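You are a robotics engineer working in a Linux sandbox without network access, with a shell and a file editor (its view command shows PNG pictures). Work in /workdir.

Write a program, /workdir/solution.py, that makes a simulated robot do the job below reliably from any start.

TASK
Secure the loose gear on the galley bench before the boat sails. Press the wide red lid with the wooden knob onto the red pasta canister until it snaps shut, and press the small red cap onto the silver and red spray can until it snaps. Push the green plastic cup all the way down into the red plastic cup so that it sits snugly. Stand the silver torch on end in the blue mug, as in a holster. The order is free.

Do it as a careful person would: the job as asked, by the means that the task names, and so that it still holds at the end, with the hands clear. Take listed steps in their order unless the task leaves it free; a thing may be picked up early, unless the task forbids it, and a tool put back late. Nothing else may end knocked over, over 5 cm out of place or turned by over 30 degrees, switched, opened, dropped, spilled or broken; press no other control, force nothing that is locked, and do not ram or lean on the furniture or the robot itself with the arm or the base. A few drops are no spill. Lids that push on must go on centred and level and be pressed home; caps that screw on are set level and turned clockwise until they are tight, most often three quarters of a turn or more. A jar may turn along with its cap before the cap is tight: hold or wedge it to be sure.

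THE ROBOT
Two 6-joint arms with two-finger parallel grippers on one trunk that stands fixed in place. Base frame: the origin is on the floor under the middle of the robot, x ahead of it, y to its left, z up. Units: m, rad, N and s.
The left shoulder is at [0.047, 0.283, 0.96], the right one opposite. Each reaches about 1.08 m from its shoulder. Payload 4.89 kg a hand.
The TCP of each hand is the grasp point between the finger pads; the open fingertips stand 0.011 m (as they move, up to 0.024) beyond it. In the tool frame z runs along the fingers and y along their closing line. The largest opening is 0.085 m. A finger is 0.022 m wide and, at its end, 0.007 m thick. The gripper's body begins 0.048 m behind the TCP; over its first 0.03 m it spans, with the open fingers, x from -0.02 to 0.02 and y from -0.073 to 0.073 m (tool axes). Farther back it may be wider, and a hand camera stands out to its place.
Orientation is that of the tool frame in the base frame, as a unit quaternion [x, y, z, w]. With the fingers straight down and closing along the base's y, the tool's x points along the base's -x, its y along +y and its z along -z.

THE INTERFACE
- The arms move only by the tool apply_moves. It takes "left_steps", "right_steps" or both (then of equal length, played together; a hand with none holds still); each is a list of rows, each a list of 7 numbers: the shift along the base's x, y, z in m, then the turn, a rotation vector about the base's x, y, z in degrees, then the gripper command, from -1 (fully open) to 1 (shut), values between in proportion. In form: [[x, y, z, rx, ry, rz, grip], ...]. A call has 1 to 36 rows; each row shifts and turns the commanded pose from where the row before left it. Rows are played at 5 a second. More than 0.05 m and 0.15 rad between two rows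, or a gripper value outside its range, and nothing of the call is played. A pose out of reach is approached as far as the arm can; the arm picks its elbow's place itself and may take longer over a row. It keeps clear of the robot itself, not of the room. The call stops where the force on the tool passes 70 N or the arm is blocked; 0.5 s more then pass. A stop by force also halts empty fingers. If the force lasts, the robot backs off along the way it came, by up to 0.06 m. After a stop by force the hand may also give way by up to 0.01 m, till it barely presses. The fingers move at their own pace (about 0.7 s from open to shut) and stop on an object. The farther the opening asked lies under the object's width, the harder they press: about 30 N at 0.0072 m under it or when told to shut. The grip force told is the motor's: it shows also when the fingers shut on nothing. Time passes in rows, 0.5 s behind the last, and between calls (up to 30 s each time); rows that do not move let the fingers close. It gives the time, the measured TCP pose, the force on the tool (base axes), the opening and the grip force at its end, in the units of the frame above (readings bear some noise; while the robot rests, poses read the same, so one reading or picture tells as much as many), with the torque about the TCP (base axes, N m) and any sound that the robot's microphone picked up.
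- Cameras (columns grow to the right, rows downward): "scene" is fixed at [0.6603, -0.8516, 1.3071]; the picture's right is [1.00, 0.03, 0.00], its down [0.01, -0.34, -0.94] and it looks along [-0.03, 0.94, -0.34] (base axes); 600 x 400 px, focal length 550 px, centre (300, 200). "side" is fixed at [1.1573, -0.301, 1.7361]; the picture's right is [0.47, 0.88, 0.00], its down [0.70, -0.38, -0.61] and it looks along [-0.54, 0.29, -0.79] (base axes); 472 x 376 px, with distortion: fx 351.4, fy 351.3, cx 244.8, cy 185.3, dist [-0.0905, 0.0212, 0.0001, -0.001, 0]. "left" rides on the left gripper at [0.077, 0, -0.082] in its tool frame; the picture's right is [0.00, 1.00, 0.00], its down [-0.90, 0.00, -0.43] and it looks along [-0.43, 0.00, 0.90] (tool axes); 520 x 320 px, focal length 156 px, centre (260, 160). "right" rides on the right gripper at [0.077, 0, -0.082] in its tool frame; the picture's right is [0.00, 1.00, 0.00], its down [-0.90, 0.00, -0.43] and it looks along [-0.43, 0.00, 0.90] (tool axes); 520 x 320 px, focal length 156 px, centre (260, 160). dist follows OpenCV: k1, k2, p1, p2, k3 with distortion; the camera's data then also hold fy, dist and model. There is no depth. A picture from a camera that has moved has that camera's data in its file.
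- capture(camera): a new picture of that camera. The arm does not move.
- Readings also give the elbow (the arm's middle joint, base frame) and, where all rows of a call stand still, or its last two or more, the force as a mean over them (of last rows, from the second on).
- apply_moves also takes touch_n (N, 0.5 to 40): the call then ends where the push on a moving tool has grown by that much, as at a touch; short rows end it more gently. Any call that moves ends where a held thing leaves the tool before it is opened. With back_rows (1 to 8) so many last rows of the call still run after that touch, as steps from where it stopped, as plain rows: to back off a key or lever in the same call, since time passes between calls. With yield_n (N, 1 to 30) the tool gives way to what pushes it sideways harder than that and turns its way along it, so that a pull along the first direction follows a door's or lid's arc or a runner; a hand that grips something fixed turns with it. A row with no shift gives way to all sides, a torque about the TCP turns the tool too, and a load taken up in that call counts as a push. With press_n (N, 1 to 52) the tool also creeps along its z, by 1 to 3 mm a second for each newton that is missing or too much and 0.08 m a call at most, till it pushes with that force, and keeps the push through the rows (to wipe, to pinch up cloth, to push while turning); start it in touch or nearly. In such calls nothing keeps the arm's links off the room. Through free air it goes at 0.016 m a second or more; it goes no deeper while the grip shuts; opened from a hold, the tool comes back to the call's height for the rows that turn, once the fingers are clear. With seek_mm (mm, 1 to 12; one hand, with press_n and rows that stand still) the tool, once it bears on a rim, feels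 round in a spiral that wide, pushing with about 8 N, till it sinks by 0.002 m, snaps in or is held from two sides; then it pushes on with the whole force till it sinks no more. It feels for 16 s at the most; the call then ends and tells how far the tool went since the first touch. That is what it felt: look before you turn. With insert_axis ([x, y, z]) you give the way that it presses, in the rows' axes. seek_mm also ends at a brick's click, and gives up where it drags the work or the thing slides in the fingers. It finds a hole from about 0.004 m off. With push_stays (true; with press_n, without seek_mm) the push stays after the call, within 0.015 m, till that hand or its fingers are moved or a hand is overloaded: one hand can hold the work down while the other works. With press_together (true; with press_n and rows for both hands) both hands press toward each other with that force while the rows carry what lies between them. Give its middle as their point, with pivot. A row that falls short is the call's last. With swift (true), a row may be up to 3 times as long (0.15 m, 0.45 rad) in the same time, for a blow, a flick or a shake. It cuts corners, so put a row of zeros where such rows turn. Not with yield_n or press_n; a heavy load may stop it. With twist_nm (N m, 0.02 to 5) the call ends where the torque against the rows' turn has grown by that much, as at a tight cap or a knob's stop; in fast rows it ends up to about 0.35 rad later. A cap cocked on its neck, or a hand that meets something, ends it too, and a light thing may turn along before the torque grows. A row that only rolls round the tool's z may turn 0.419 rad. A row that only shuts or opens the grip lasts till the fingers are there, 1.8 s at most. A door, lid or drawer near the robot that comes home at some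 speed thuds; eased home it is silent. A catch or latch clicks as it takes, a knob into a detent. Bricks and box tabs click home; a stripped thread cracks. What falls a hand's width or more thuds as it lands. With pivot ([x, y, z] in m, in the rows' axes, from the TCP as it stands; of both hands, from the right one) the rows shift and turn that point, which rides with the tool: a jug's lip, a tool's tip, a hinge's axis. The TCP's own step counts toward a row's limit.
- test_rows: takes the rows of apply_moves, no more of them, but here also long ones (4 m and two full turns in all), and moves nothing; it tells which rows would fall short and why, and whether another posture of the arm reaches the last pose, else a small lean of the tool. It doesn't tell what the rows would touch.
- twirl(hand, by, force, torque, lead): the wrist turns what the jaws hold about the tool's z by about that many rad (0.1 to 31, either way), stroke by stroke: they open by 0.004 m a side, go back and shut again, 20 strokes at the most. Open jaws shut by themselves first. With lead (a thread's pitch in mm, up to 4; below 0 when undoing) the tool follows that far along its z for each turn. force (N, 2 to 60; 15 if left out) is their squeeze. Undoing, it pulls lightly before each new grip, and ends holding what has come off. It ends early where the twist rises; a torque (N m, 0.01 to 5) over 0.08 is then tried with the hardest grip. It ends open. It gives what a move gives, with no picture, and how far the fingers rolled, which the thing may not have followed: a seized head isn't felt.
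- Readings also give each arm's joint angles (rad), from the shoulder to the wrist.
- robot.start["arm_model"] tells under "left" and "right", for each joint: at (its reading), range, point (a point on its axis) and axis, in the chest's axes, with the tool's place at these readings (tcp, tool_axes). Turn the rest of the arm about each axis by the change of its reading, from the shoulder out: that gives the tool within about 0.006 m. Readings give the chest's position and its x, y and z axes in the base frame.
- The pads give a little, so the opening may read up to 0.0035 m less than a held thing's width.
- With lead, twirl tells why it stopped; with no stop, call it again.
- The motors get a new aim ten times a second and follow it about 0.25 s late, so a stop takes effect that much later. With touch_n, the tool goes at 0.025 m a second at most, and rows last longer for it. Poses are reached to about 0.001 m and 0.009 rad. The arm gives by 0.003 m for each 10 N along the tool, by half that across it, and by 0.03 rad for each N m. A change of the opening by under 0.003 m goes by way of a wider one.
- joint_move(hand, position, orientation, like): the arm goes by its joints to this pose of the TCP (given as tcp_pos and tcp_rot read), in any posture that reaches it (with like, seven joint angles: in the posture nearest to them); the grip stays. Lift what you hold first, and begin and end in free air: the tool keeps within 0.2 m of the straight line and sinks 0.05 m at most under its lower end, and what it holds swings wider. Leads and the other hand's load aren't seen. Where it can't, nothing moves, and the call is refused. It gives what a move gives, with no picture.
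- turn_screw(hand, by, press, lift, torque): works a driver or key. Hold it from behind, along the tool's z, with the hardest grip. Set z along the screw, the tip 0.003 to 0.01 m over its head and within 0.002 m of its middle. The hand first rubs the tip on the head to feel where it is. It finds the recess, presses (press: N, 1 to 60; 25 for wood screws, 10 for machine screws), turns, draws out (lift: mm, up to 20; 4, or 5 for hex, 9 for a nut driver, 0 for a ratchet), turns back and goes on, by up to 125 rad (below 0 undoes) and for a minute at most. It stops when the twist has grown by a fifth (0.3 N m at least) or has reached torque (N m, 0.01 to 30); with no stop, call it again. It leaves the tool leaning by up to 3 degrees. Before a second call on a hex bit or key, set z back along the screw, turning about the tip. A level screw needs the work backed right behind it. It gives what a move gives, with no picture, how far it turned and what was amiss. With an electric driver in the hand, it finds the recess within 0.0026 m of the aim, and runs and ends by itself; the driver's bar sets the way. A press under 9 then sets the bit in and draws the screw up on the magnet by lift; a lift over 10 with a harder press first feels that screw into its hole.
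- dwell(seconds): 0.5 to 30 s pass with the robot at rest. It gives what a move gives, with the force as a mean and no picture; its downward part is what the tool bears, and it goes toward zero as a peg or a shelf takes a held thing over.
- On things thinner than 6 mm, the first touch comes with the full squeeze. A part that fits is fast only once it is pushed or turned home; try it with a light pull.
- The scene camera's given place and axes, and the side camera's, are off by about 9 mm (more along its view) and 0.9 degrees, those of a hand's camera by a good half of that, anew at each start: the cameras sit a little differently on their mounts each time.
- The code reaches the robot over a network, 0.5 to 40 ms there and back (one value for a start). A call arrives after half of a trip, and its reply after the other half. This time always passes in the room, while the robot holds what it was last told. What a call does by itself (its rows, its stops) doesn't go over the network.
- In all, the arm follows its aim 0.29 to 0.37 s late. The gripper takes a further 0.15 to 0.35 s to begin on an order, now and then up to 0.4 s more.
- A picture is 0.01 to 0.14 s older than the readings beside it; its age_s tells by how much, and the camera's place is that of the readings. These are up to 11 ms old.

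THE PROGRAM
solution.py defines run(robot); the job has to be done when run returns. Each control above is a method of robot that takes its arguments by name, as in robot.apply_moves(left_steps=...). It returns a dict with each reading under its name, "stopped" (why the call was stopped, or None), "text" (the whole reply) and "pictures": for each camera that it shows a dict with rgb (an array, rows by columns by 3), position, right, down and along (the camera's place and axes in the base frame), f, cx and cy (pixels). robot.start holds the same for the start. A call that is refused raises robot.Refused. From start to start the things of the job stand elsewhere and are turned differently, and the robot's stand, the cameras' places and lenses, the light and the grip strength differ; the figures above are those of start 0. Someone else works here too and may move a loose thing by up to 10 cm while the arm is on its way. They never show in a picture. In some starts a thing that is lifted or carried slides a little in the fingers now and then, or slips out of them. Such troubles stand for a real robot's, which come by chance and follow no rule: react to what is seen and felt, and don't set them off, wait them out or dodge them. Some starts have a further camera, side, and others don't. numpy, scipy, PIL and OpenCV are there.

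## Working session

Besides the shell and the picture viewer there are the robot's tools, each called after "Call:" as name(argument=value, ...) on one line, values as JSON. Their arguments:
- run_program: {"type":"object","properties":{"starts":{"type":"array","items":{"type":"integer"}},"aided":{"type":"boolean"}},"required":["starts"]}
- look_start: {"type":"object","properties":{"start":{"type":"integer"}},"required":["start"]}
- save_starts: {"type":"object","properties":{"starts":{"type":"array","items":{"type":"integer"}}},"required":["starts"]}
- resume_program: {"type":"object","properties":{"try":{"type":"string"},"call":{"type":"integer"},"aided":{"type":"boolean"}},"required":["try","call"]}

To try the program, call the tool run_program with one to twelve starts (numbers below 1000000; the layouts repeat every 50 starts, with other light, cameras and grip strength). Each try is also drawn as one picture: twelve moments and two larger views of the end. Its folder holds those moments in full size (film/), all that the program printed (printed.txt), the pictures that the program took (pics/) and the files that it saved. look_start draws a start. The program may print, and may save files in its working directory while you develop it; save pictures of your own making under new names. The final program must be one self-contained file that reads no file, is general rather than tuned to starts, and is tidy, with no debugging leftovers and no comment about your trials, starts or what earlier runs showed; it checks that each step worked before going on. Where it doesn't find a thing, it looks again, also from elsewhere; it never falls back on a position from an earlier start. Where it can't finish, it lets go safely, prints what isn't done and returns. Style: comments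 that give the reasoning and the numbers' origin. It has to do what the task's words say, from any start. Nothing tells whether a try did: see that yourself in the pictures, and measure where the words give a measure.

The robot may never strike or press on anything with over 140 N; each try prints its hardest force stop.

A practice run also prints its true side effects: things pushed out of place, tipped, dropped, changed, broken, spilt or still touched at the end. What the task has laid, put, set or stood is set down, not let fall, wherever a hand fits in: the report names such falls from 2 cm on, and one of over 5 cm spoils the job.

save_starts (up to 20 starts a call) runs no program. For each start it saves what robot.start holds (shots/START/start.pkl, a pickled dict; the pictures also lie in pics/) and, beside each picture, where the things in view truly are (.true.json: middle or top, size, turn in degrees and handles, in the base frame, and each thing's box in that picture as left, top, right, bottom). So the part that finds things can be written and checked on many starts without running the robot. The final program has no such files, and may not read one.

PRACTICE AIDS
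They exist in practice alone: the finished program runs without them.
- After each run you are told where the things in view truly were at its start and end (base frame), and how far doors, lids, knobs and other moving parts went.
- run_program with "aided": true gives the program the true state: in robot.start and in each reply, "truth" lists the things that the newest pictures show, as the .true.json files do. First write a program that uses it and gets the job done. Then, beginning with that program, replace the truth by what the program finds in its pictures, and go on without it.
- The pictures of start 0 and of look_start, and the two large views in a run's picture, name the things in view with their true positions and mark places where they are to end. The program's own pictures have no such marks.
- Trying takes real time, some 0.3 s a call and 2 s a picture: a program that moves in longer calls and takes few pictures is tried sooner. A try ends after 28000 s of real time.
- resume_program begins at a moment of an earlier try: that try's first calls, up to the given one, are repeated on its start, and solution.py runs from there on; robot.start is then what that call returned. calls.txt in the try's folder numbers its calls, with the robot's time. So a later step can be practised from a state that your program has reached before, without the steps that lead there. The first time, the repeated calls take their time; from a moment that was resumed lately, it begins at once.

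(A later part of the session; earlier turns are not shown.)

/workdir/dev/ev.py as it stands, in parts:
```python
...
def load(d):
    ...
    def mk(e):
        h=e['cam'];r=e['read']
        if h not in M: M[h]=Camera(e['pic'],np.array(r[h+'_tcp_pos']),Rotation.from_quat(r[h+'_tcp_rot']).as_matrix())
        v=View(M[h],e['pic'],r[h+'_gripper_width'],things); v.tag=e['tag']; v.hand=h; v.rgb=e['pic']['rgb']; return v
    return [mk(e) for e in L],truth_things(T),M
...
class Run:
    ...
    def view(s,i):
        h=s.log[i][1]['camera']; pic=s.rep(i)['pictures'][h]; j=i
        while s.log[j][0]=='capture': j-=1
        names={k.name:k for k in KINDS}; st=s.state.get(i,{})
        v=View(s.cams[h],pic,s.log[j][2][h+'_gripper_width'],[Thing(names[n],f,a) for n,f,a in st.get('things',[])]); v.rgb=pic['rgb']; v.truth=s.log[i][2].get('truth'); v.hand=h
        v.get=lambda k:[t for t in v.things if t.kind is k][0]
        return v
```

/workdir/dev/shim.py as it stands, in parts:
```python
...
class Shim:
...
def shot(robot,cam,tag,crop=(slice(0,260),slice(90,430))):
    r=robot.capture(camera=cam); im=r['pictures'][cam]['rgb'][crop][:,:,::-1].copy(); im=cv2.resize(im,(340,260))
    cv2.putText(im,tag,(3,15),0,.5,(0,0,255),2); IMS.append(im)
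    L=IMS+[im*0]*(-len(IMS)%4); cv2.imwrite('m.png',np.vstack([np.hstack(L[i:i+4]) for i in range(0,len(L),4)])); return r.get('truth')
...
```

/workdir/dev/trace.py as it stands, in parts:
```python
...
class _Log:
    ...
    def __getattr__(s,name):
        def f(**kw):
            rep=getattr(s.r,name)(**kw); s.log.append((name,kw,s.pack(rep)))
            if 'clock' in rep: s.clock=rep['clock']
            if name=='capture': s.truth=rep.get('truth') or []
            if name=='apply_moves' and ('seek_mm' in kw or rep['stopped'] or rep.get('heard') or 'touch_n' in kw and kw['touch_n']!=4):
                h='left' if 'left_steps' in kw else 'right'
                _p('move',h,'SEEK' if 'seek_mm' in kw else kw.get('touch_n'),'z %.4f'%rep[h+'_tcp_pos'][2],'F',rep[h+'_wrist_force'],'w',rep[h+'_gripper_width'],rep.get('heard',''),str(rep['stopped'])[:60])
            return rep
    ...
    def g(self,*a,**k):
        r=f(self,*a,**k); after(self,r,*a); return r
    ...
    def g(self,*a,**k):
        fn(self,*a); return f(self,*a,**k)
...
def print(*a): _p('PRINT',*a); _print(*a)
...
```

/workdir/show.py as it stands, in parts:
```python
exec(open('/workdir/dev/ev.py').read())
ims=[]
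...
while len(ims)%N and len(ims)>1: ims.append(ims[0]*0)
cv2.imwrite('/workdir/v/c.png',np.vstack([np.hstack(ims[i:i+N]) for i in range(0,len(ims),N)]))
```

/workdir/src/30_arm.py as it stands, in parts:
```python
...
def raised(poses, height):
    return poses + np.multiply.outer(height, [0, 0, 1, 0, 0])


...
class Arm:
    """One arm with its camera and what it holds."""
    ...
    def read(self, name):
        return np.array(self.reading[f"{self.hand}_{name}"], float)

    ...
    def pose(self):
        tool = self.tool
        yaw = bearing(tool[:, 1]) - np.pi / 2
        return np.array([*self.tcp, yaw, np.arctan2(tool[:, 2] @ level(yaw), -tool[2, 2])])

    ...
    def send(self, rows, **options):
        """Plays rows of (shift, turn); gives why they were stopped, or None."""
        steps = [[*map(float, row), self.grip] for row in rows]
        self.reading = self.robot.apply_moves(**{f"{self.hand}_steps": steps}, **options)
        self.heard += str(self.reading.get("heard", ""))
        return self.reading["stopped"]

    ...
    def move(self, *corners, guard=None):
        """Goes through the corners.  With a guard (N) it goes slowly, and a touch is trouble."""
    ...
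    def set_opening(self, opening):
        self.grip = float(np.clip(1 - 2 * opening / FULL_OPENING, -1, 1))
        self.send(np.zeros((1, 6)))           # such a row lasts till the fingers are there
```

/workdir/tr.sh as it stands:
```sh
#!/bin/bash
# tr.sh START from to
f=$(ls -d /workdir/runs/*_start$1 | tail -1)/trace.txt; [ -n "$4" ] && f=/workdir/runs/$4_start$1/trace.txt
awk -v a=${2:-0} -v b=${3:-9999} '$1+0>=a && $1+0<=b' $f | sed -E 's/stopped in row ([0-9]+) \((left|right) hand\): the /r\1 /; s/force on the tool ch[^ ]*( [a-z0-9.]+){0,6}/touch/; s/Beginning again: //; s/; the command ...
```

```bash
cd /workdir && ./sum.py && ./tr.sh 222 95 200; ./tr.sh 221 45 110 | grep -v confirm
```

```text
042_start220 | 22:lid/R snap T[-0.2 0.5 2.3] | 48:cap/L snap T[-0.7 0.2 -0.4] | 71:torch/L T[-4.9 6.4 8.] | 94:cup/R T[-2. -0.5 0.6] | 286.7s cpu 42
042_start221 | 22:lid/R snap T[-0.4 0.2 1.1] | 48:cap/L snap T[-0.8 -0.4 0.3] | 73:torch/R SETDOWN | 92:torch/L <102:held thing left tool> | 112:torch/L T[0.8 0.2 -1.4] | 139:cup/L T[-2.6 -0.5 -0.1] | 378.1s cpu 53
042_start222 | 22:lid/R snap T[0.1 0.2 2.6] | 47:cap/L snap T[-0.7 0. 0.9] | 70:torch/L T[-0.5 0.4 -0.9] | 96:cup/L F[-2.9 -1. 14.6] PRESS <137:red cup is not where it was.> <168:red cup is not to be seen.> <193:red cup is not to be seen.> <218:red cup is not to be seen.> <243:red cup is not to be seen.> <268:red cup is not to be seen.> <293:red cup is not to be seen.> <299:Not done: push green cup into red cup.> | 748.3s cpu 72
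042_start223 | 22:lid/R snap T[-0. 0.2 1.7] | 51:cap/L snap T[-0.9 0.5 0.2] | 78:torch/R T[-2.3 1.9 -2.7] | 107:cup/L T[-2.3 -0.8 1.1] | 316.3s cpu 42
042_start225 | 22:lid/R snap T[-0.2 0.1 2.5] | 46:cap/L snap T[-0.7 -0.2 0.8] | 74:torch/R T[-4.3 2.8 -2.4] | 103:cup/L T[-2.3 -0.3 0.6] | 296.8s cpu 42
042_start226 | 22:lid/R snap T[-0.2 0.1 1.1] | 47:cap/L snap T[-0.8 -0.4 0.7] | 70:torch/R <76:torch is not where it was.> | 85:torch/R T[-2.5 1. -2.2] | 113:cup/L T[-3.3 -0.1 2.2] | 328.5s cpu 48
042_start227 | 22:lid/R snap T[-0.1 0.3 2.1] | 47:cap/L snap T[-0.8 0.1 1.1] | 75:torch/L <80:torch is not where it was.> | 89:torch/L T[-5. -0.9 -2.3] | 118:cup/L T[-1.9 -0.3 0.8] | 332.0s cpu 46
 96 228.8 target blue mug at [496 -239 899] err [-1.6 1.1 35 ] tilt 0.0/None 0.57 0.57 0.57
 96 228.8 inspect torch at [496 -239 946] err [0.4 -0.1 0.1] tilt 0.6/93 [0 -0 1] 0.48
 96 228.8 covering 1.00
 96 228.8 inspect True [-0.5 0.4 -0.9]
 96 228.8 TAKE green cup left [840.3 210.5 952 ] [350 15]
 99 236.6 confirm green cup at [840 210 910] err [0.3 1.1 -1 ] tilt 0.0/0 n 145 sup 0.89
101 240.1 confirm green cup at [840 210 910] err [-0.1 1.3 -1 ] tilt 0.0/0 n 158 sup 0.83
103 243.1 confirm green cup at [840 210 910] err [-0.4 1.3 -1 ] tilt 0.0/0 n 144 sup 0.78
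107 248.5 load green cup at [840 210 934] err [0.6 0.3 -0.8] tilt 0.0/0 held [23.4 0 89.1] seen [0.4 0.4 -2.1] 0.98 [] w 0.0733
109 253.8 load green cup at [730 -131 1035] err [0.1 0.2 -0.7] tilt 0.2/0 held [23.4 0 89.1] seen [1.2 0.1 -2.8] 0.98 [] w 0.0733
109 253.8 confirm red cup at [731 -130 910] err [0.7 -0.3 0 ] tilt 0.0/0 n 108 sup 0.65
115 265.1 move left 4 z 1.0185 F [-0.2, -0.1, 0.2] w 0.0733 r14 touch
116 270.3 move left 18 z 1.0086 F [-0.6, -0.6, 2.7] w 0.0733 r24 touch
116 270.3 letgo [729.2 -129.6 1008.6] [-30.1 15.4] foot-goal [-0.6 0.1 12 ] f 42.9
122 279.3 target red cup at [731 -128 910] err [-0.3 0.7 0 ] tilt 0.0/0 0.54 0.54 0.54
122 279.3 inspect green cup at [729 -129 969] err [-0.9 0.7 1.1] tilt 1.5/0 [0 0 1] 0.63
122 279.3 covering 0.85
122 279.3 inspect False [-2.9 -1 14.6]
125 284.4 PRESS
131 303.4 move right 3 z 1.0348 F [-0.1, -1.0, 1.0] w 0.0666 r8 touch
132 309.3 move right 23 z 1.0094 F [-0.4, 0.7, 0.3] w 0.0661 None
137 318.3 target red cup at [732 -126 910] err [-44.9 -38.4 15 ] tilt 0.0/86 0.04 0.04 0.06
137 318.3 PRINT the red cup is not where it was.
168 396.5 PRINT the red cup is not to be seen.
193 464.0 PRINT the red cup is not to be seen.
 48 129.8 target canister at [701 -178 928] err [0.3 -0 0.5] tilt 0.0/0 0.99 
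 48 129.8 inspect lid at [701 -178 1004] err [0.1 0.3 1.1] tilt 0.5/0 [0 0 1] 0.65
 48 129.8 covering 0.88
 48 129.8 inspect True [-0.4 0.2 1.1]
 48 129.8 TAKE cap left [609.8 378.3 886 ] [260 7.5]
 59 154.4 load cap at [610 379 908] err [0.3 -0.6 -0.4] tilt 0.1/0 held [3.2 0 25.2] seen [-0.1 -0.3 0.2] 1.00 [] w 0.0647
 61 158.5 load cap at [522 312 1075] err [-0.7 -0.9 0.8] tilt 2.1/7 held [5.6 -0.2 19.2] seen [-0 -0 0] 0.99 [] w 0.0647
 67 170.8 move left 22 z 1.0103 F [1.6, 1.2, 1.4] w 0.0647 snap r15 touch
 67 170.8 letgo [520 305.3 1010.3] [-110 4.3] foot-goal [0.1 1 0.7] f 28.6
 73 181.2 target spray can at [520 303 940] err [0.3 -0.4 -0.5] tilt 0.0/0 0.91 
 73 181.2 inspect cap at [520 302 1013] err [0.2 -0.6 0.3] tilt 2.0/0 [0 0 1] 0.85
 73 181.2 covering 0.96
 73 181.2 inspect True [-0.8 -0.4 0.3]
 73 181.2 TAKE torch right [502.4 177.3 887.4] [72.3 7.5]
 85 208.7 load torch at [494 157 938] err [-0 1.4 -2.6] tilt 93.2/0 held [105.1 -0 -9.7] seen [1.2 0.2 0.8] 0.47 [0.47 0.49] w 0.0296
 85 208.7 SETDOWN [660 150 879] [-0 -1 -0.1]
 87 216.2 load torch at [660 148 938] err [0.1 -2 -2.6] tilt 93.3/0 held [105.1 -0 -9.7] seen [2.2 0.4 -0.9] 0.54 [0.54 0.49] w 0.0296
 89 218.7 load torch at [660 152 904] err [0.7 -1.5 -2.8] tilt 93.5/0 held [105.1 -0 -9.7] seen [2.6 0.2 -0.8] 0.46 [0.46 0.44] w 0.0296
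 90 223.7 move right 2.5 z 0.8880 F [-0.7, -0.3, -2.3] w 0.0296 r20 touch
 90 223.7 letgo [659.8 128.3 888 ] [-90.1 7.3] foot-goal [-0.1 0.9 0.4] f 28.5
 92 226.8 TAKE torch left [660 119 888.1] [-90 -37.5]
102 253.2 move left None z 0.9483 F [-0.4, -1.4, 0.1] w 0.0001 r5 held thing left the tool; 
102 253.2 PRINT the left arm was stopped: r5 held thing left the tool
```

View /workdir/runs/042_start222/film.png

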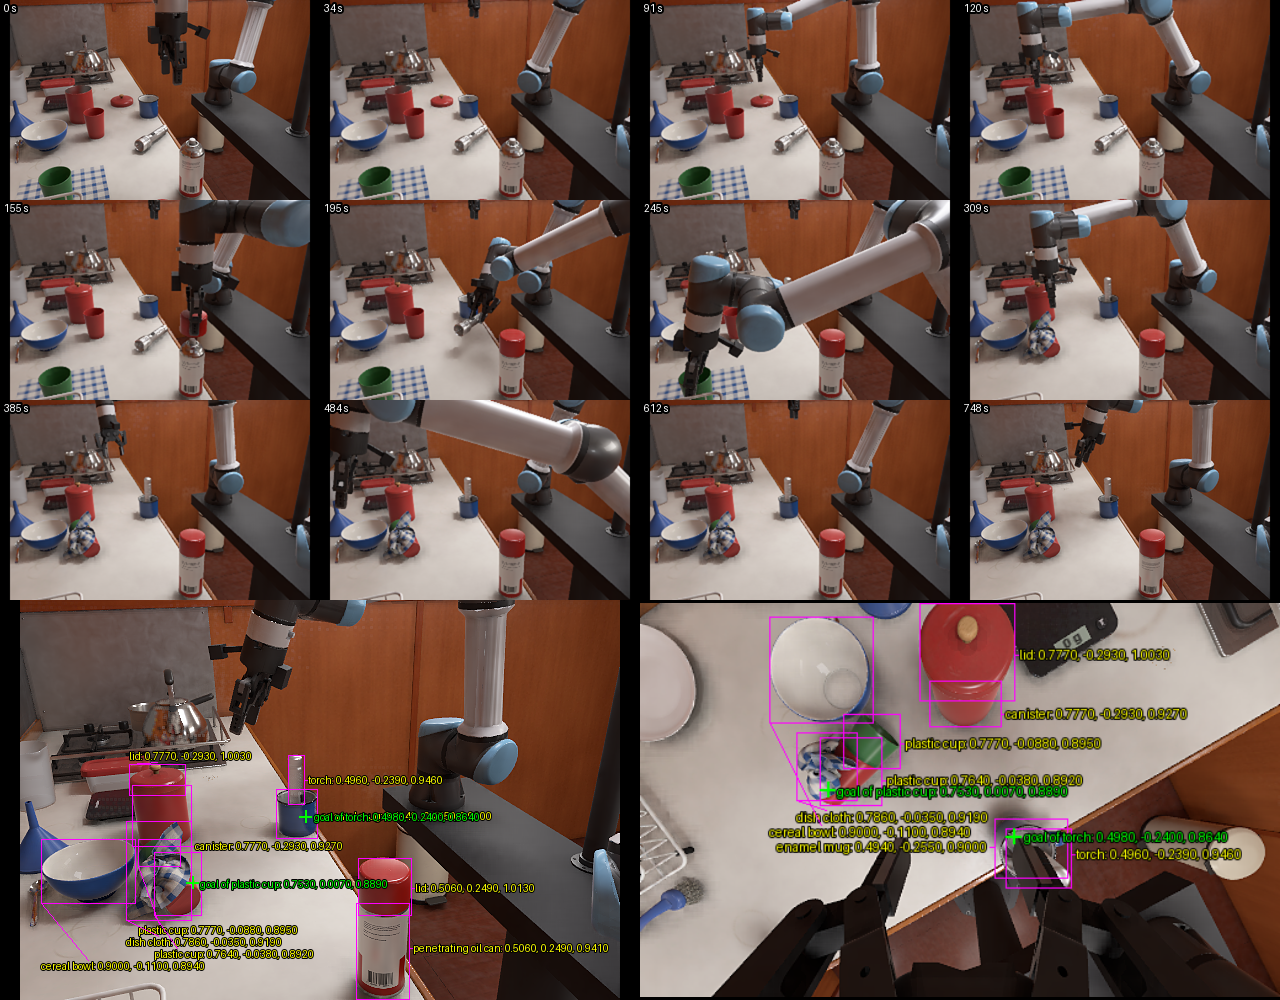

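```bash
cd /workdir && cat > /tmp/a.py <<'E'
exec(open('/workdir/dev/ev.py').read())
R=Run('042_start222'); ims=[]
cs=[c for c in sorted(R.state) if 99<=c<=137]; print(cs)
for c in cs[:9]:
    v=R.view(c); im=cv2.resize(v.rgb[:,100:420,::-1],None,fx=1.5,fy=1.5,interpolation=cv2.INTER_CUBIC); im=np.clip((im/255.)**.7*255,0,255).astype(np.uint8); cv2.putText(im,str(c),(5,20),0,.6,(255,255,0),2); ims.append(im)
while len(ims)%3: ims.append(ims[0]*0)
cv2.imwrite('/workdir/v/c.png',np.vstack([np.hstack(ims[i:i+3]) for i in range(0,len(ims),3)]))
for i in range(109,134): 
    n,kw,r=R.log[i]
    if n=='apply_moves':
        h='left' if 'left_steps' in kw else 'right'
        print(i,r['clock'],h,r[h+'_tcp_pos'],r[h+'_wrist_force'],r[h+'_gripper_width'],r.get('heard'),len(kw[h+'_steps']),kw.get('touch_n'))
E
python3 /tmp/a.py; cat /tmp/cloth.py
```

```text
[99, 101, 103, 107, 109, 120, 122, 135, 137]
110 255.7 left [0.7299, -0.129, 1.0769] [-0.8, 0.6, -0.5] 0.0733 None 4 4
111 257.1 left [0.7296, -0.13, 1.0768] [-0.2, -0.3, -0.9] 0.0733 None 4 4
112 258.6 left [0.7306, -0.1306, 1.0772] [-0.4, 0.0, -0.3] 0.0733 None 4 4
113 260.2 left [0.731, -0.13, 1.0627] [-0.7, 0.7, -0.3] 0.0733 None 4 4
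114 261.8 left [0.73, -0.1297, 1.0626] [0.4, -0.6, -1.1] 0.0733 None 4 4
115 265.1 left [0.7295, -0.1304, 1.0185] [-0.2, -0.1, 0.2] 0.0733 None 16 4
116 270.3 left [0.7292, -0.1296, 1.0086] [-0.6, -0.6, 2.7] 0.0733 None 34 18
117 271.6 left [0.7295, -0.1298, 1.0076] [-0.1, -0.3, -0.2] 0.0853 None 1 None
118 273.3 left [0.7297, -0.1298, 1.0579] [-0.5, -0.4, 0.1] 0.0853 None 5 None
119 277.0 left [0.7659, -0.0701, 1.0548] [-0.1, 0.3, 0.0] 0.0853 None 12 None
121 279.3 left [0.7302, -0.201, 1.0547] [0.5, -0.2, -0.3] 0.0853 None 7 None
124 283.6 left [0.7299, -0.2009, 1.1026] [-0.6, 0.7, 0.0] 0.0853 None 5 None
125 284.4 right [0.3792, -0.5495, 1.2501] [0.5, -0.8, 0.4] 0.0607 None 1 None
126 285.8 right [0.3792, -0.5495, 1.2501] [0.4, 0.6, 0.2] 0.0666 None 1 None
127 291.8 left [0.3804, 0.5499, 1.2495] [-0.7, -0.4, 0.3] 0.0853 None 25 None
128 297.6 right [0.7307, -0.1293, 1.0822] [0.5, -0.3, 0.4] 0.0666 None 26 None
129 299.8 right [0.7299, -0.1293, 1.0527] [0.8, 0.8, 0.5] 0.0666 None 4 4
130 301.2 right [0.7305, -0.1293, 1.0521] [-0.1, 0.9, 0.0] 0.0666 None 4 4
131 303.4 right [0.7309, -0.1294, 1.0348] [-0.1, -1.0, 1.0] 0.0666 None 12 3
132 309.3 right [0.7306, -0.1298, 1.0094] [-0.4, 0.7, 0.3] 0.0661 None 26 23
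133 311.0 right [0.7305, -0.1296, 1.0773] [-0.5, 1.0, 0.3] 0.0664 None 5 None
import pickle,glob,sys
for d in sorted(glob.glob('runs/*_start*')):
    try: L=pickle.load(open(d+'/log.pkl','rb'))
    except Exception: continue
    if isinstance(L,tuple): L=L[0]
    seen=[]
    for i,e in enumerate(L):
        if not isinstance(e,tuple): break
        for t in e[2].get('truth') or []:
            if t['name']=='dish cloth': seen.append((i,t))
    if seen:
        a,b=seen[0],seen[-1]
        print(d[5:],len(L),a[0],a[1].get('centre'),a[1].get('size'),'->',b[0],b[1].get('centre'),b[1].get('size'))
```

View /workdir/v/c.png

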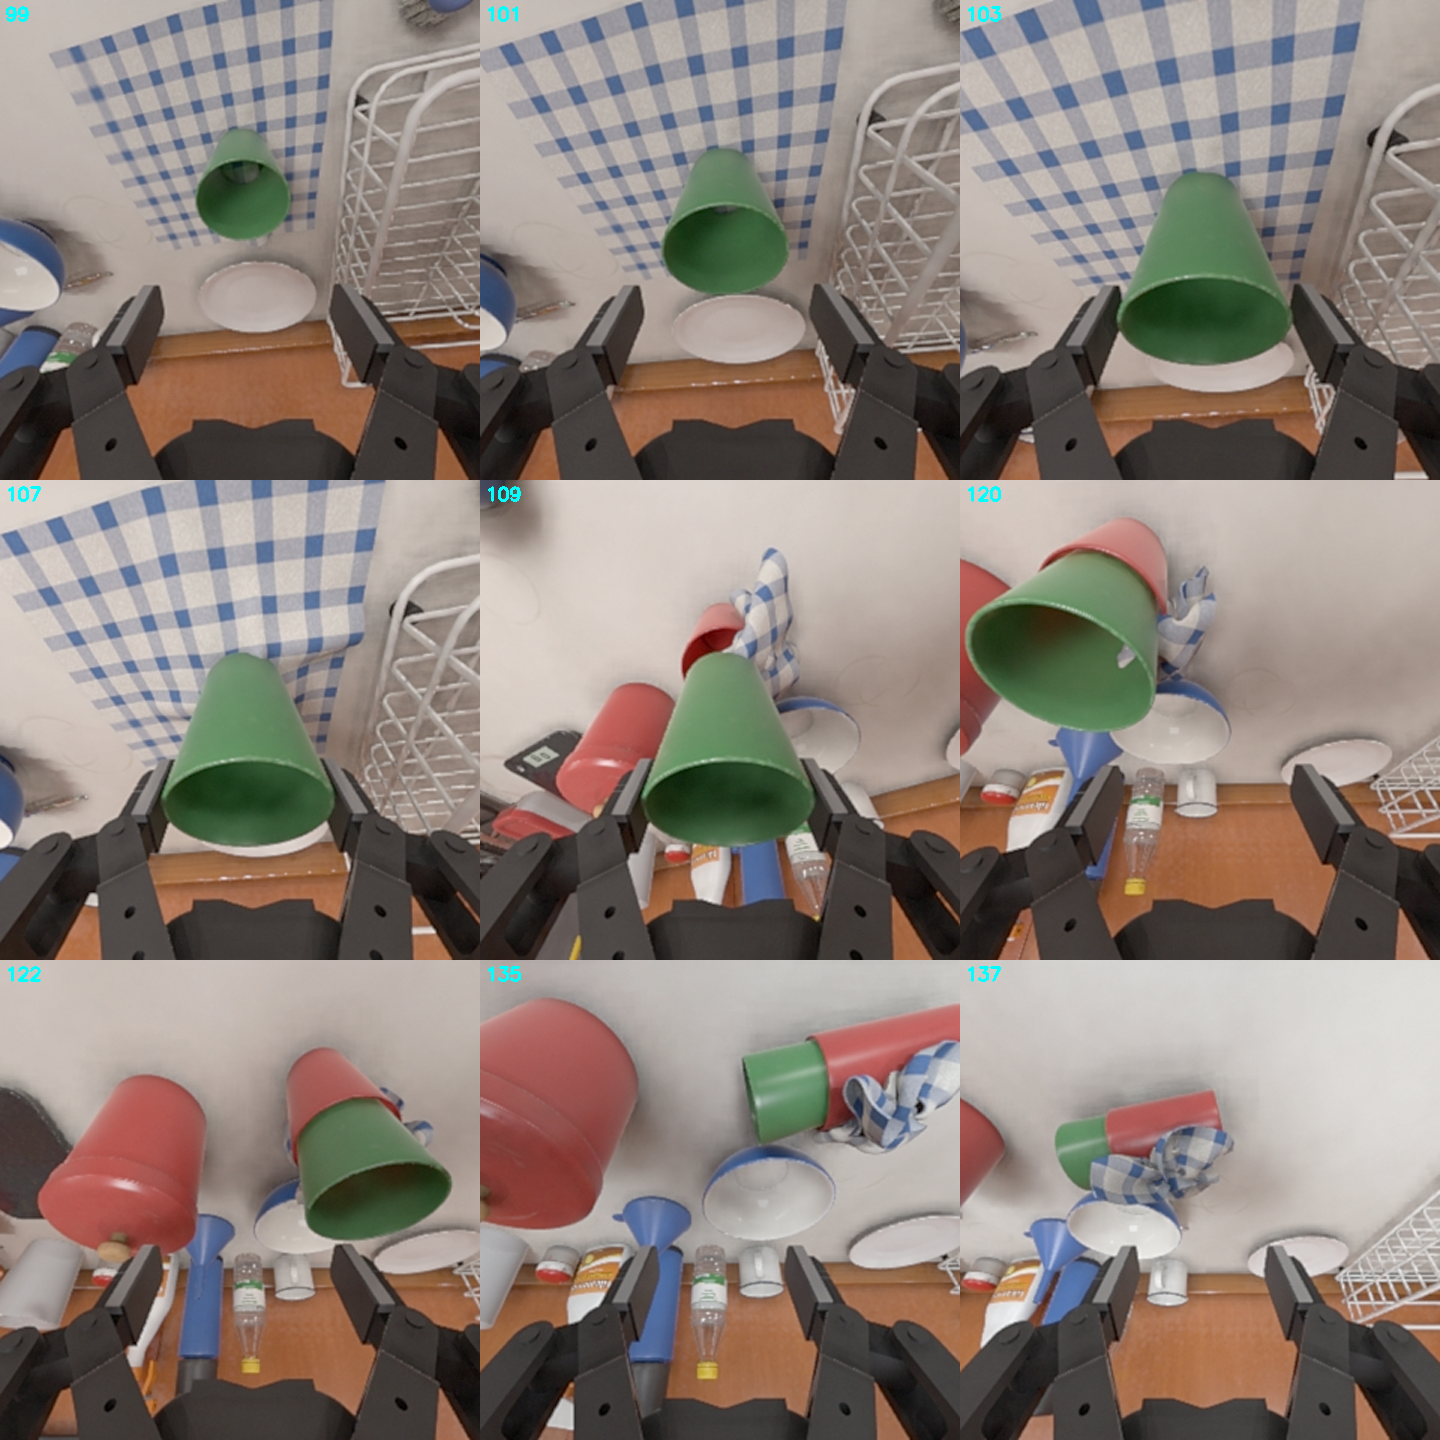

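```bash
cd /workdir && ls runs/020_start124 && cat exp.sh && ls dev && for d in runs/0{17,18,19,20,21,22,23,24,25,26,27,28,29,30,31,37,38,39,40}_*; do echo "== $d $(wc -l < $d/calls.txt) $(head -c 300 $d/printed.txt | tr '\n' '|' | cut -c1-200)"; done; python3 /tmp/cloth.py | tail -40 | awk '{print}' | grep -E 'start(107|144|124|200|207|212|222|112)' | cut -c1-200
```

```text
calls.txt
film
film.png
m.png
pics
printed.txt
solution.py
#!/bin/bash
cd /workdir; cat src/*.py dev/shim.py - > solution.py
base.py
clutter.pkl
collect.py
ev.py
kin.py
layouts.py
m0.pkl
shim.py
sub.py
trace.py
vis0.py
== runs/017_start124 112 -0.04 0 1.022 [0.5, 0.0, 1.7] [0.01, 0.0, 0.01]   [([0.718, -0.047, 0.981], -59.0, 1), ([0.719, -0.046, 0.91], 158.0, 0)]|-0.003 0 1.0192 [0.1, -0.2, 2.7] [0.01, -0.01, -0.01]   |-0.003 0 1.0167 [-0.2
== runs/018_start124 110 pin True [0.785 0.116 0.887]|[-1.6 -0.1  7.2] [0.785 0.116 0.887]|0 [0.865 0.199 0.96 ] [ 0.2 -0.5 -0.4] 0.0727 [-0.8, -0.7, 7.4] None |1 [0.864 0.2   0.968] [ 0.4 -0.2 -0.3] 0.0727 [-1.4, -0.7, 7.0] 
== runs/019_start124 115 pin True [0.818 0.154 0.914]|[ 0.5 -0.6  0.6] [0.818 0.154 0.905]|0 [0.865 0.2   0.98 ] [ 0.7  0.6 -0.4] 0.0724 [-0.6, -0.5, 0.3] None |1 [0.865 0.2   0.983] [-0.4 -1.1 -0.3] 0.0724 [0.8, -0.4, -0.6] 
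== runs/020_start124 119 pin pose [0.865 0.099 0.886 1.396 0.654] [80.  37.5] 1.8153271996535023|pin True [ 0.005 -0.002  0.033]|[-0.1  1.1  0.2] [ 0.006 -0.002  0.035]|0 [0.865 0.203 0.96 ] [-0.6  0.4 -0.6] [-0.04  0.01 -0.0
== runs/021_start124 89 best (array([0.85 , 0.096, 0.886, 1.745, 0.654]), np.float64(3.0543785095643488), 260)|None|Traceback (most recent call last):|  File "<frozen runpy>", line 203, in _run_module_as_main|  File "<frozen
== runs/022_start124 124 best (array([0.85 , 0.096, 0.886, 1.745, 0.654]), np.float64(3.0543785095643488), 260)|[[ 0.38  -0.549  1.257  0.004  0.002]| [ 0.38  -0.549  1.257  0.004  0.002]| [ 0.615 -0.227  1.257  0.875  0.328]
== runs/023_start124 131 grasp 0.0733 32.6|best (array([0.852, 0.11 , 0.886, 1.745, 0.654]), np.float64(4.896462859400365), 260)|[[ 0.38  -0.549  1.257  0.004  0.002]| [ 0.38  -0.549  1.257  0.004  0.002]| [ 0.616 -0.22   1.2
== runs/024_start124 127 grasp 0.073 32.8|best (array([0.833, 0.114, 0.886, 0.524, 0.524]), np.float64(3.5812835633596185), 250)|[[ 0.38  -0.549  1.257  0.004  0.002]| [ 0.38  -0.549  1.287  0.004  0.002]| [ 0.833  0.114  1.1
== runs/027_start144 119 best (array([0.88 , 0.133, 0.886, 0.698, 0.524]), np.float64(3.2452950112828303), 250)|[[ 0.381 -0.551  1.249  0.01   0.006]| [ 0.381 -0.551  1.249  0.01   0.006]| [ 0.88   0.133  1.019  0.698  0.524]
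== runs/028_start144 156 17/-0.02 17/0.05 16/-0.05 16/-0.00 16/0.02 15/0.01 17/0.02 16/-0.01 | 15/-0.01 16/0.02 16/0.02 16/-0.02 16/-0.01 15/-0.00 15/-0.01 15/0.02 14/-0.03 14/-0.00 15/-0.00 14/0.01 16/0.01 15/-0.01 | 15/-0.0
== runs/029_start107 132 best (array([0.871, 0.073, 0.886, 0.698, 0.524]), np.float64(3.201839634960531), 250)|[[ 0.381 -0.551  1.259  0.004 -0.002]| [ 0.381 -0.551  1.259  0.004 -0.002]| [ 0.871  0.073  1.123  0.698  0.524]|
== runs/030_start144 96 [{'name': 'plastic cup', 'centre': [0.763, -0.06, 0.955], 'size': [0.074, 0.072, 0.1], 'yaw': -177.0, 'tilt': 0, 'foot_top_z': [0.905, 1.005]}, {'name': 'spare beaker', 'top': [0.763, -0.059, 0.864], 
== runs/031_start144 112 [{'name': 'plastic cup', 'centre': [0.775, -0.003, 0.955], 'size': [0.074, 0.072, 0.1], 'yaw': 170.0, 'tilt': 0, 'foot_top_z': [0.905, 1.005]}, {'name': 'spare beaker', 'top': [0.775, -0.002, 0.864], 
== runs/037_start144 86 [(array([140., -60.]), np.float64(3.6)), (array([140., -75.]), np.float64(inf)), (array([140., -68.]), np.float64(inf)), (array([140., -53.]), np.float64(inf))]|[[ 0.916  0.228  1.032 -0.002  0.261]| 
== runs/038_start144 87 [(array([140., -60.]), np.float64(3.6)), (array([140., -75.]), np.float64(inf)), (array([140., -68.]), np.float64(inf)), (array([140., -53.]), np.float64(inf))]|[[ 0.916  0.228  1.032 -0.002  0.261]| 
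== runs/039_start144 132 grasp 0.0795 31.4|best (array([0.859, 0.132, 0.886, 0.698, 0.524]), np.float64(0.7777374281974917), 240)|[[ 0.38  -0.551  1.249  0.01   0.006]| [ 0.38  -0.551  1.249  0.01   0.006]| [ 0.859  0.132  1.
== runs/040_start144 126 grasp 0.0716 34.4|best (array([0.876, 0.124, 0.886, 0.524, 0.524]), np.float64(1.0000570947420038), 250)|[[ 0.381 -0.551  1.249  0.01   0.006]| [ 0.381 -0.551  1.279  0.01   0.006]| [ 0.876  0.124  1.
014_start107 196 2 [0.84, 0.181, 0.862] None -> 194 [0.689, 0.001, 0.872] None
016_start112 202 4 [0.94, 0.232, 0.862] None -> 200 [0.94, 0.232, 0.862] None
016_start124 380 2 [0.84, 0.181, 0.862] None -> 330 [0.726, -0.024, 0.938] None
016_start144 224 0 [0.89, 0.231, 0.862] None -> 222 [0.709, -0.274, 0.893] None
033_start200 231 4 [0.94, 0.231, 0.862] None -> 229 [0.87, 0.063, 0.902] None
033_start207 288 2 [0.84, 0.181, 0.862] None -> 286 [0.719, 0.114, 0.871] None
033_start212 163 4 [0.94, 0.232, 0.862] None -> 161 [0.722, -0.203, 0.894] None
042_start222 302 0 [0.84, 0.181, 0.862] None -> 301 [0.786, -0.035, 0.919] None
```

```bash
cd /workdir && cat dev/shim.py; for r in 039_start144 040_start144; do echo == $r; awk '/^def run\(robot\)/{n++} n>=2' runs/$r/solution.py | head -70; cut -c1-160 runs/$r/printed.txt | tail -22; done; head -3 runs/040_start144/calls.txt; grep -n -i -E 'resum|repeat' runs/040_start144/calls.txt | head
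```

```text
# ======== experiment ========
np.set_printoptions(precision=3,suppress=True,linewidth=200)
class Shim:
    def __init__(s,robot):
        s.r=robot; s.Refused=robot.Refused; s.start=dict(robot.dwell(seconds=0.5)); s.start['pictures']={h:robot.capture(camera=h)['pictures'][h] for h in HANDS}
    def __getattr__(s,n): return getattr(s.r,n)
IMS=[]; CL=[None]
def shot(robot,cam,tag,crop=(slice(0,260),slice(90,430))):
    r=robot.capture(camera=cam); im=r['pictures'][cam]['rgb'][crop][:,:,::-1].copy(); im=cv2.resize(im,(340,260))
    cv2.putText(im,tag,(3,15),0,.5,(0,0,255),2); IMS.append(im)
    L=IMS+[im*0]*(-len(IMS)%4); cv2.imwrite('m.png',np.vstack([np.hstack(L[i:i+4]) for i in range(0,len(L),4)])); return r.get('truth')
def balls_of(arm,poses,opening):
    b=np.vstack([HAND_BALLS,finger_balls(opening)]); _,w=posture(arm.hand,poses)
    c=np.concatenate([w,poses[:,None,:3]+b[:,:3]@tool_axes(poses).transpose(0,2,1)],axis=1)
    return c,np.append([WRIST_RADIUS]*w.shape[1],b[:,3])
def pin_pose(R,L,spot,things,op=0.0):
    poses=np.array([(*spot,BENCH,y,l) for y,l in product(YAWS,LEANS)]); T=tool_axes(poses)
    poses[:,:3]-=finger_reach(op)*T[...,2]+0.011*np.sign(poses[:,4:].round(3))*T[...,0]
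    cost=0
    for lift in (0,.05):
        P=raised(poses,lift); cost=cost+strain(R.hand,P,op,things,CL[0])
        c,r=balls_of(R,P,op)
        for up in (0,.05):
            c2,r2=balls_of(L,raised(L.pose,up)[None],L.opening)
            gap=(np.linalg.norm(c[:,:,None]-c2[0],axis=-1)-r[:,None]-r2).min(axis=(1,2))
            cost=cost+np.where(gap>.005,3*ramp(gap,.05,0)**2,np.inf)
    cost+=.5*poses[:,4]**2
    i=cost.argmin(); return poses[i],cost[i]
def std(k,x,y): return Thing(k,np.array([x,y,BENCH]),UP)
def do_pin(R,p,force=15):
    R.set_opening(0); back=-tool_axes(p)[:,2]; q=p.copy(); q[:3]+=back*.12+[0,0,.02]; q2=q.copy(); q2[2]=1.17; q2[:2]+=back[:2]*.1
    R.move(np.array([0.5,-0.35,1.22,*p[3:]]),q2,q,raised(p,0.02))
    print('pin',R.push(0.04,3,0.002),R.tcp-p[:3])
    R.send([[0,0,-force*.0006/4,0,0,0]]*4+[[0]*6]*4); print(R.read('wrist_force'),R.tcp-p[:3])
def scene(green,red,canister,can,mug):
    return [std(GREEN_CUP,*green),std(RED_CUP,*red),std(CANISTER,*canister),Thing(LID,np.array([*canister,.9815]),UP),std(CAN,*can),Thing(CAP,np.array([*can,.99]),UP),std(MUG,*mug)]
S124=scene((.866,.2),(.72,-.046),(.733,-.22),(.541,.155),(.55,-.206))
S144=scene((.916,.229),(.761,-.053),(.79,-.22),(.563,.201),(.562,-.186))
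S107=scene((.907,.169),(.701,-.112),(.813,-.264),(.552,.18),(.525,-.232))
def best_pin(R,L,things,d,ways):
    best=None
    for w in ways:
        spot=(things[0].foot+d*level(np.radians(w)))[:2]
        p,c=pin_pose(R,L,spot,things)
        if best is None or c<best[1]: best=p,c,w
    print('best',best); return best[0]
def do_pin(R,p,things,force=15):
    R.set_opening(0); back=-tool_axes(p)[:,2]; q=raised(p,.05)
    corners=route('right',R.pose,q,lambda P:strain("right",P,0.0,things,CL[0])); print(np.array(corners))
    R.move(*corners); R.move(raised(p,0.025),guard=4)
    print('pin',R.push(0.04,3,0.002),R.tcp-p[:3])
    R.send([[0,0,-force*.0006/4,0,0,0]]*4+[[0]*6]*4); print(R.read('wrist_force'),R.tcp-p[:3])
def clutter_of(s):
    import pickle; C=Clutter.__new__(Clutter); C.heights=pickle.load(open('/workdir/dev/clutter.pkl','rb'))[str(s)]; return C
def regrasp(L,cup,yaw,lean):
    L.set_opening(.085); L.move(raised(L.pose,.06)); g=np.array([*cup.at(.088),np.radians(yaw),np.radians(lean)])
    L.move(raised(g,.06)); L.move(g,guard=4); L.set_opening(0); L.hold(cup); print('grasp',L.opening,L.read('grasp_force'))
def pose_for(L,foot,tilt,yaw,lean0):
    p=np.array([0,0,0,np.radians(yaw),np.radians(lean0+tilt)]); p[:3]=foot-tool_axes(p)@L.held.foot; return p
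def low_grasp(L,S,cup,ways,h=.028):
    poses=np.array([(*cup.at(h),np.radians(y),l) for y in ways for l in LEANS])
    c=sum(strain(L.hand,raised(poses,u),.085,S,CL[0],handled=[cup]) for u in (0,.04))
    i=c.argsort()[:4]; print([(np.degrees(poses[k,3:]).round(),round(c[k],2)) for k in i]); return poses[i[0]]
== 039_start144
def run(robot):
    robot=Shim(robot); L,R=Arm(robot,'left'),Arm(robot,'right'); L.grip=1.0
    S=S144; CL[0]=clutter_of(144); cup=S[0]
    g=np.array([*cup.at(.058),np.radians(-10),0])
    L.set_opening(.085); L.move(raised(L.pose,.04),raised(g,.08))
    L.move(g,guard=6); L.set_opening(0); L.hold(cup); print('grasp',L.opening,L.read('grasp_force'))
    p=best_pin(R,L,S,.11,[240,250,260])
    do_pin(R,p,S,45)
    shot(robot,'left','pinned')
    ray=level(np.radians(80)); out=[]
    for i in range(30):
        L.send([[*(ray*.0015),0,0,0]]*2+[[0]*6]*3); F=L.read('wrist_force'); out.append('%.0f/%.0f'%(-(F@ray),L.opening*1000))
        if i%4==3: shot(robot,'left','s %d F %s'%(3*i+3,out[-1]))
        if -F@ray>60 or L.reading['stopped']: break
    print(' '.join(out),L.opening,F,L.reading['right_wrist_force'],L.reading['stopped'])
    L.send([[0,0,.005,0,0,0]]*8,touch_n=5); shot(robot,'left','up'); shot(robot,'right','end')
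grasp 0.0795 31.4
best (array([0.859, 0.132, 0.886, 0.698, 0.524]), np.float64(0.7777374281974917), 240)
[[ 0.38  -0.551  1.249  0.01   0.006]
 [ 0.38  -0.551  1.249  0.01   0.006]
 [ 0.859  0.132  1.068  0.698  0.524]
 [ 0.859  0.132  0.936  0.698  0.524]]
pin True [-0.    -0.001  0.001]
[-7.5 -3.4 40.6] [ 0.    -0.001  0.   ]
-1/75 -0/75 -2/75 -1/75 -0/75 1/75 -0/75 -0/75 3/75 0/75 -0/75 0/75 1/74 4/74 2/74 3/74 2/74 4/75 3/74 4/74 4/74 6/74 10/74 8/74 15/74 12/74 19/73 18/73 30/73 5
== 040_start144
def run(robot):
    robot=Shim(robot); L,R=Arm(robot,'left'),Arm(robot,'right'); L.grip=1.0
    S=S144; CL[0]=clutter_of(144); cup=S[0]
    g=np.array([*cup.at(.072),np.radians(0),0])
    L.set_opening(.085); L.move(raised(L.pose,.04),raised(g,.08))
    L.move(g,guard=6); L.set_opening(0); L.hold(cup); print('grasp',L.opening,L.read('grasp_force'))
    p=best_pin(R,L,S,.11,[250,260])
    do_pin(R,p,S,45)
    P=R.tcp+R.tool[:,2]*.024; P[2]=BENCH
    shot(robot,'left','pinned')
    ray=level(np.radians(135)); out=[]
    a=g.copy(); a[:2]=(P+.14*level(np.radians(105)))[:2]; a[3]=np.radians(20); b=g.copy(); b[:2]=(P+.14*ray)[:2]; b[3]=np.radians(45)
    L.move(raised(g,.002),raised(a,.002),raised(b,0.0),guard=20)
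    for i in range(40):
        L.send([[*(ray*.0015),0,0,0]]*2+[[0]*6]*3); F=L.read('wrist_force'); out.append('%.0f/%.0f'%(-(F@ray),L.opening*1000))
        if i%4==3: shot(robot,'left','s %d F %s'%(3*i+3,out[-1]))
        if -F@ray>60 or L.reading['stopped']: break
    print(' '.join(out),L.opening,F,L.reading['right_wrist_force'],L.reading['stopped'])
    L.send([[0,0,.005,0,0,0]]*8,touch_n=5); shot(robot,'left','up')
grasp 0.0716 34.4
best (array([0.876, 0.124, 0.886, 0.524, 0.524]), np.float64(1.0000570947420038), 250)
[[ 0.381 -0.551  1.249  0.01   0.006]
 [ 0.381 -0.551  1.279  0.01   0.006]
 [ 0.876  0.124  1.045  0.524  0.524]
 [ 0.876  0.124  0.936  0.524  0.524]]
pin True [-0.001 -0.     0.002]
[-4.5  0.3 36.8] [-0.001 -0.001  0.   ]
13/71 12/71 14/71 16/71 19/72 19/72 22/72 23/72 25/72 28/71 28/72 26/74 25/75 18/76 22/76 24/76 25/77 26/78 25/79 24/79 22/80 22/80 21/81 22/81 4/45 0.0453 [ 2.
1 4.7 s apply_moves
2 7.2 s apply_moves
3 7.2 s capture
```

```bash
cd /workdir && sed -n 100,110p runs/042_start222/calls.txt && ./exp.sh <<'E'
def cloth(T): return [t['centre'] for t in T or [] if t['name']=='dish cloth'],[(t['centre'],t['tilt']) for t in T or [] if t['name']=='plastic cup']
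def run(robot):
    robot=Shim(robot); L,R=Arm(robot,'left'),Arm(robot,'right'); L.grip=1.0
    p=L.pose; print(p)
    L.move(raised(p,.25)); q=np.array([.80,.18,1.2,0,p[4]]); L.move(q)
    R.move(np.array([.62,-.15,1.25,np.radians(70),np.radians(60)]))
    def both(tag):
        print(tag,L.tcp,np.degrees(L.pose[3:]),L.read('wrist_force'),L.opening,cloth(shot(robot,'right',tag,(slice(0,260),slice(120,400)))))
    both('hang')
    for lean in (60,90,105,120,135,150,165):
        q[4]=np.radians(lean); q[2]=1.2+.0008*max(lean-90,0)
        try: L.move(q)
        except Trouble as t: print(t)
        robot.dwell(seconds=3); both('tilt %d'%(lean-15))
    for k in range(3):
        L.send([[0,0,.03,0,0,0],[0,0,-.03,0,0,0]]*6); both('shake')
    shot(robot,'left','own')
E
```

```text
100 240.1 s apply_moves
101 240.1 s capture
102 243.1 s apply_moves
103 243.1 s capture
104 244.8 s apply_moves
105 247.0 s apply_moves
106 248.5 s apply_moves
107 248.5 s capture
108 253.8 s apply_moves
109 253.8 s capture
110 255.7 s apply_moves
```

Call:
resume_program(try="042_start222", call=106, aided=true)

```text
start 222: the program ran to its end; ended at 308 s after 35 calls; force stops 0; side effects: beaker is still touched; picture: runs/043_start222/film.png
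truly, at the start (base frame, m): canister middle [0.778, -0.293, 0.927], turned 26.0 degrees; penetrating oil can middle [0.505, 0.248, 0.941], turned 33.0 degrees; plastic cup middle [0.84, 0.209, 0.911], turned -51.0 degrees; spare beaker top [0.73, -0.13, 0.864], turned 49.0 degrees; torch middle [0.536, -0.026, 0.882], turned 40.0 degrees; mug blue top [0.498, -0.24, 0.864], turned -106.0 degrees; lid middle [0.61, 0.33, 0.883], turned -90.0 degrees; enamel mug middle [0.494, -0.255, 0.9], turned -106.0 degrees; dish cloth middle [0.84, 0.181, 0.862]; plastic cup middle [0.73, -0.13, 0.91], turned 49.0 degrees; dish brush middle [0.735, 0.47, 0.88], turned -88.0 degrees
truly, at the end (base frame, m): canister middle [0.777, -0.293, 0.927], turned 26.0 degrees; penetrating oil can middle [0.506, 0.249, 0.941], turned 33.0 degrees; plastic cup middle [0.813, 0.15, 1.272], turned -127.0 degrees; torch middle [0.497, -0.239, 0.946], turned -61.0 degrees; mug blue top [0.498, -0.24, 0.864], turned -106.0 degrees; dish cloth middle [0.868, 0.145, 1.26]; lid middle [0.777, -0.293, 1.003], turned -80.0 degrees; plastic cup middle [0.73, -0.13, 0.91], turned 49.0 degrees; lid middle [0.506, 0.249, 1.013], turned -99.0 degrees; enamel mug middle [0.494, -0.254, 0.9], turned -106.0 degrees
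truly, parts that move: top drawer unit drawer slides from 0 (shut) to 475 (open) mm: 0 at the start, 0 to 0 on the way, 0 at the end; kitchen scale tare button slides from 0 (shut) to 2 (open) mm: -0 at the start, -0 to -0 on the way, -0 at the end; second drawer unit drawer slides from 0 (shut) to 475 (open) mm: 0 at the start, 0 to 0 on the way, 0 at the end; third drawer unit drawer slides from 0 (shut) to 475 (open) mm: 0 at the start, 0 to 0 on the way, 0 at the end; pan locker door turns from 0 (shut) to 108 (open) degrees: 0 at the start, 0 to 0 on the way, 0 at the end
[ 0.84   0.211  0.976 -0.172  0.26 ]
hang [0.8  0.18 1.2 ] [ 0.03  15.061] [-0.1  1.6 -0.6] 0.0733 ([[0.804, 0.174, 1.047]], [([0.801, 0.18, 1.159], 0), ([0.73, -0.13, 0.91], 0)])
tilt 45 [0.8  0.18 1.2 ] [-0.313 59.746] [-1.  -0.1 -1. ] 0.0733 ([[0.88, 0.174, 1.078]], [([0.829, 0.179, 1.171], 44), ([0.73, -0.13, 0.91], 0)])
tilt 75 [0.799 0.18  1.2  ] [ 0.162 90.081] [ 0.   0.5 -0.5] 0.0733 ([[0.905, 0.176, 1.125]], [([0.839, 0.18, 1.19], 75), ([0.73, -0.13, 0.91], 0)])
tilt 90 [0.8   0.18  1.212] [  0.091 104.954] [-0.2 -0.3 -0.6] 0.0733 ([[0.907, 0.175, 1.162]], [([0.841, 0.18, 1.213], 90), ([0.73, -0.13, 0.91], 0)])
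tilt 105 [0.8   0.18  1.223] [ -0.099 120.411] [ 0.6 -0.4 -0.8] 0.0733 ([[0.903, 0.174, 1.2]], [([0.839, 0.179, 1.235], 105), ([0.73, -0.13, 0.91], 0)])
tilt 120 [0.8   0.18  1.237] [ -0.106 134.822] [ 0.2 -0.3 -0.6] 0.0733 ([[0.894, 0.175, 1.237]], [([0.835, 0.18, 1.258], 119), ([0.73, -0.13, 0.91], 0)])
the left arm was stopped: stopped in row 4 (left hand): the arm was blocked (forearm on something outside); the commanded pose is now the measured one
tilt 135 [0.789 0.165 1.24 ] [ -0.509 140.014] [ 0.4  0.6 -1. ] 0.0733 ([[0.88, 0.159, 1.248]], [([0.822, 0.164, 1.264], 124), ([0.73, -0.13, 0.91], 0)])
the left arm was stopped: stopped in row 4 (left hand): the arm was blocked (forearm on something outside); the commanded pose is now the measured one
tilt 150 [0.781 0.152 1.245] [ -0.978 144.943] [-0.7  0.4 -1.4] 0.0733 ([[0.867, 0.145, 1.259]], [([0.812, 0.151, 1.271], 129), ([0.73, -0.13, 0.91], 0)])
shake [0.78  0.151 1.246] [ -0.978 144.943] [-0.3 -0.7 -0.4] 0.0733 ([[0.867, 0.145, 1.26]], [([0.812, 0.151, 1.272], 129), ([0.73, -0.13, 0.91], 0)])
shake [0.781 0.151 1.246] [ -0.978 144.833] [ 0.7  0.1 -0.1] 0.0733 ([[0.867, 0.145, 1.26]], [([0.812, 0.15, 1.272], 129), ([0.73, -0.13, 0.91], 0)])
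shake [0.781 0.151 1.246] [ -0.978 144.833] [ 0.3 -1.2 -0.2] 0.0733 ([[0.868, 0.145, 1.26]], [([0.813, 0.15, 1.272], 129), ([0.73, -0.13, 0.91], 0)])
```

View /workdir/runs/043_start222/m.png

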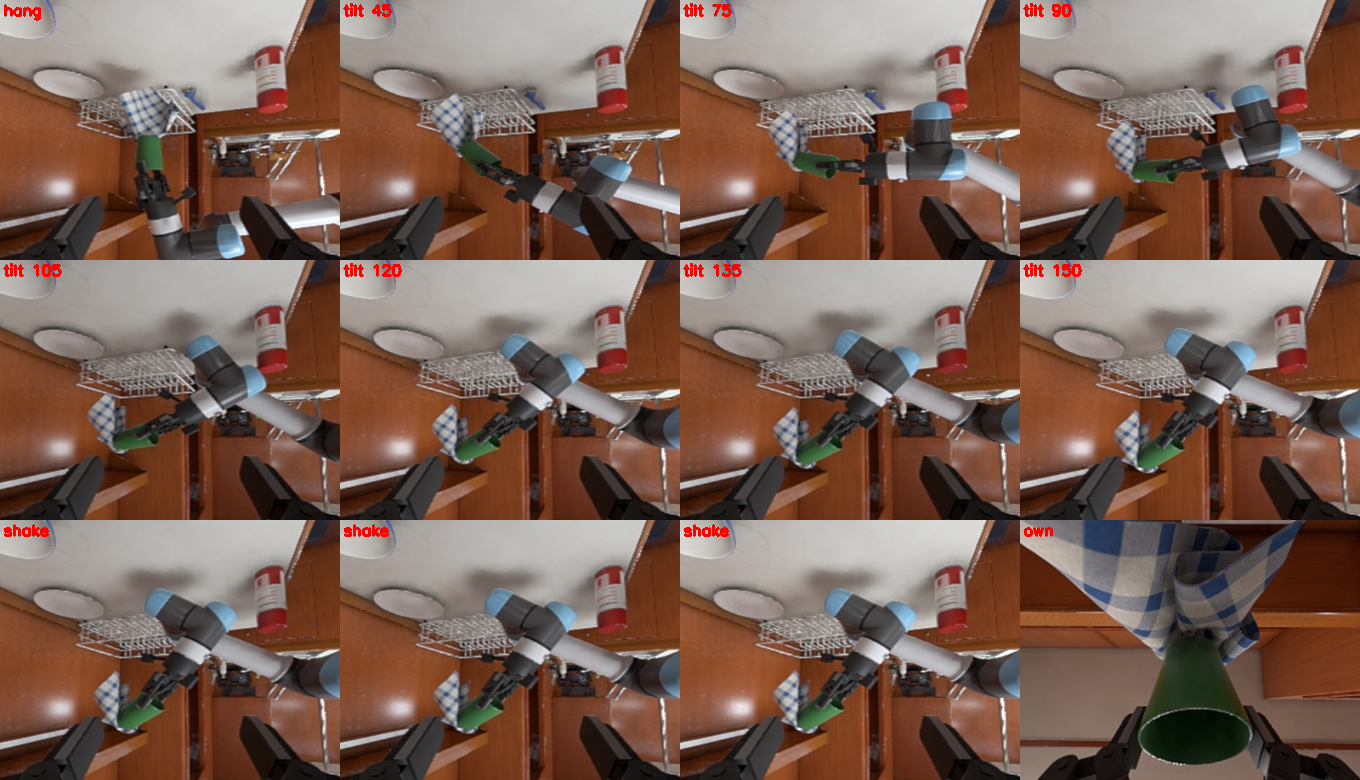

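```bash
cd /workdir && ./exp.sh <<'E'
def cloth(T): return [t['centre'] for t in T or [] if t['name']=='dish cloth'],[(t['centre'],t['tilt']) for t in T or [] if t['name']=='plastic cup'][:1]
def run(robot):
    robot=Shim(robot); L,R=Arm(robot,'left'),Arm(robot,'right'); L.grip=1.0
    p=L.pose
    L.move(raised(p,.25)); q=np.array([.78,.18,1.25,0,p[4]]); L.move(q)
    q[4]=np.radians(105); L.move(q)
    R.set_opening(.085); g=np.array([.89,.185,1.165,np.radians(75),np.radians(75)])
    R.move(np.array([.70,-.15,1.25,*g[3:]]),g-[.04,.13,0,0,0])
    def both(tag,cam='left'):
        print(tag,R.tcp,R.read('wrist_force'),R.reading['left_wrist_force'],R.opening,R.reading['left_gripper_width'],cloth(shot(robot,cam,tag,(slice(0,300),slice(90,430)))))
    both('before','right'); R.move(g,guard=8); both('at','right'); R.set_opening(0); both('shut')
    for k in range(14):
        st=R.send([[-.0025,0,-.0003,0,0,0]]*4+[[0]*6]*3)
        if k%2: both('pull %d'%(10*k+10))
        else: print(R.read('wrist_force'))
        if st or np.linalg.norm(R.read('wrist_force'))>40: break
    both('end'); both('end','right')
E
```

```text
(no output)
```

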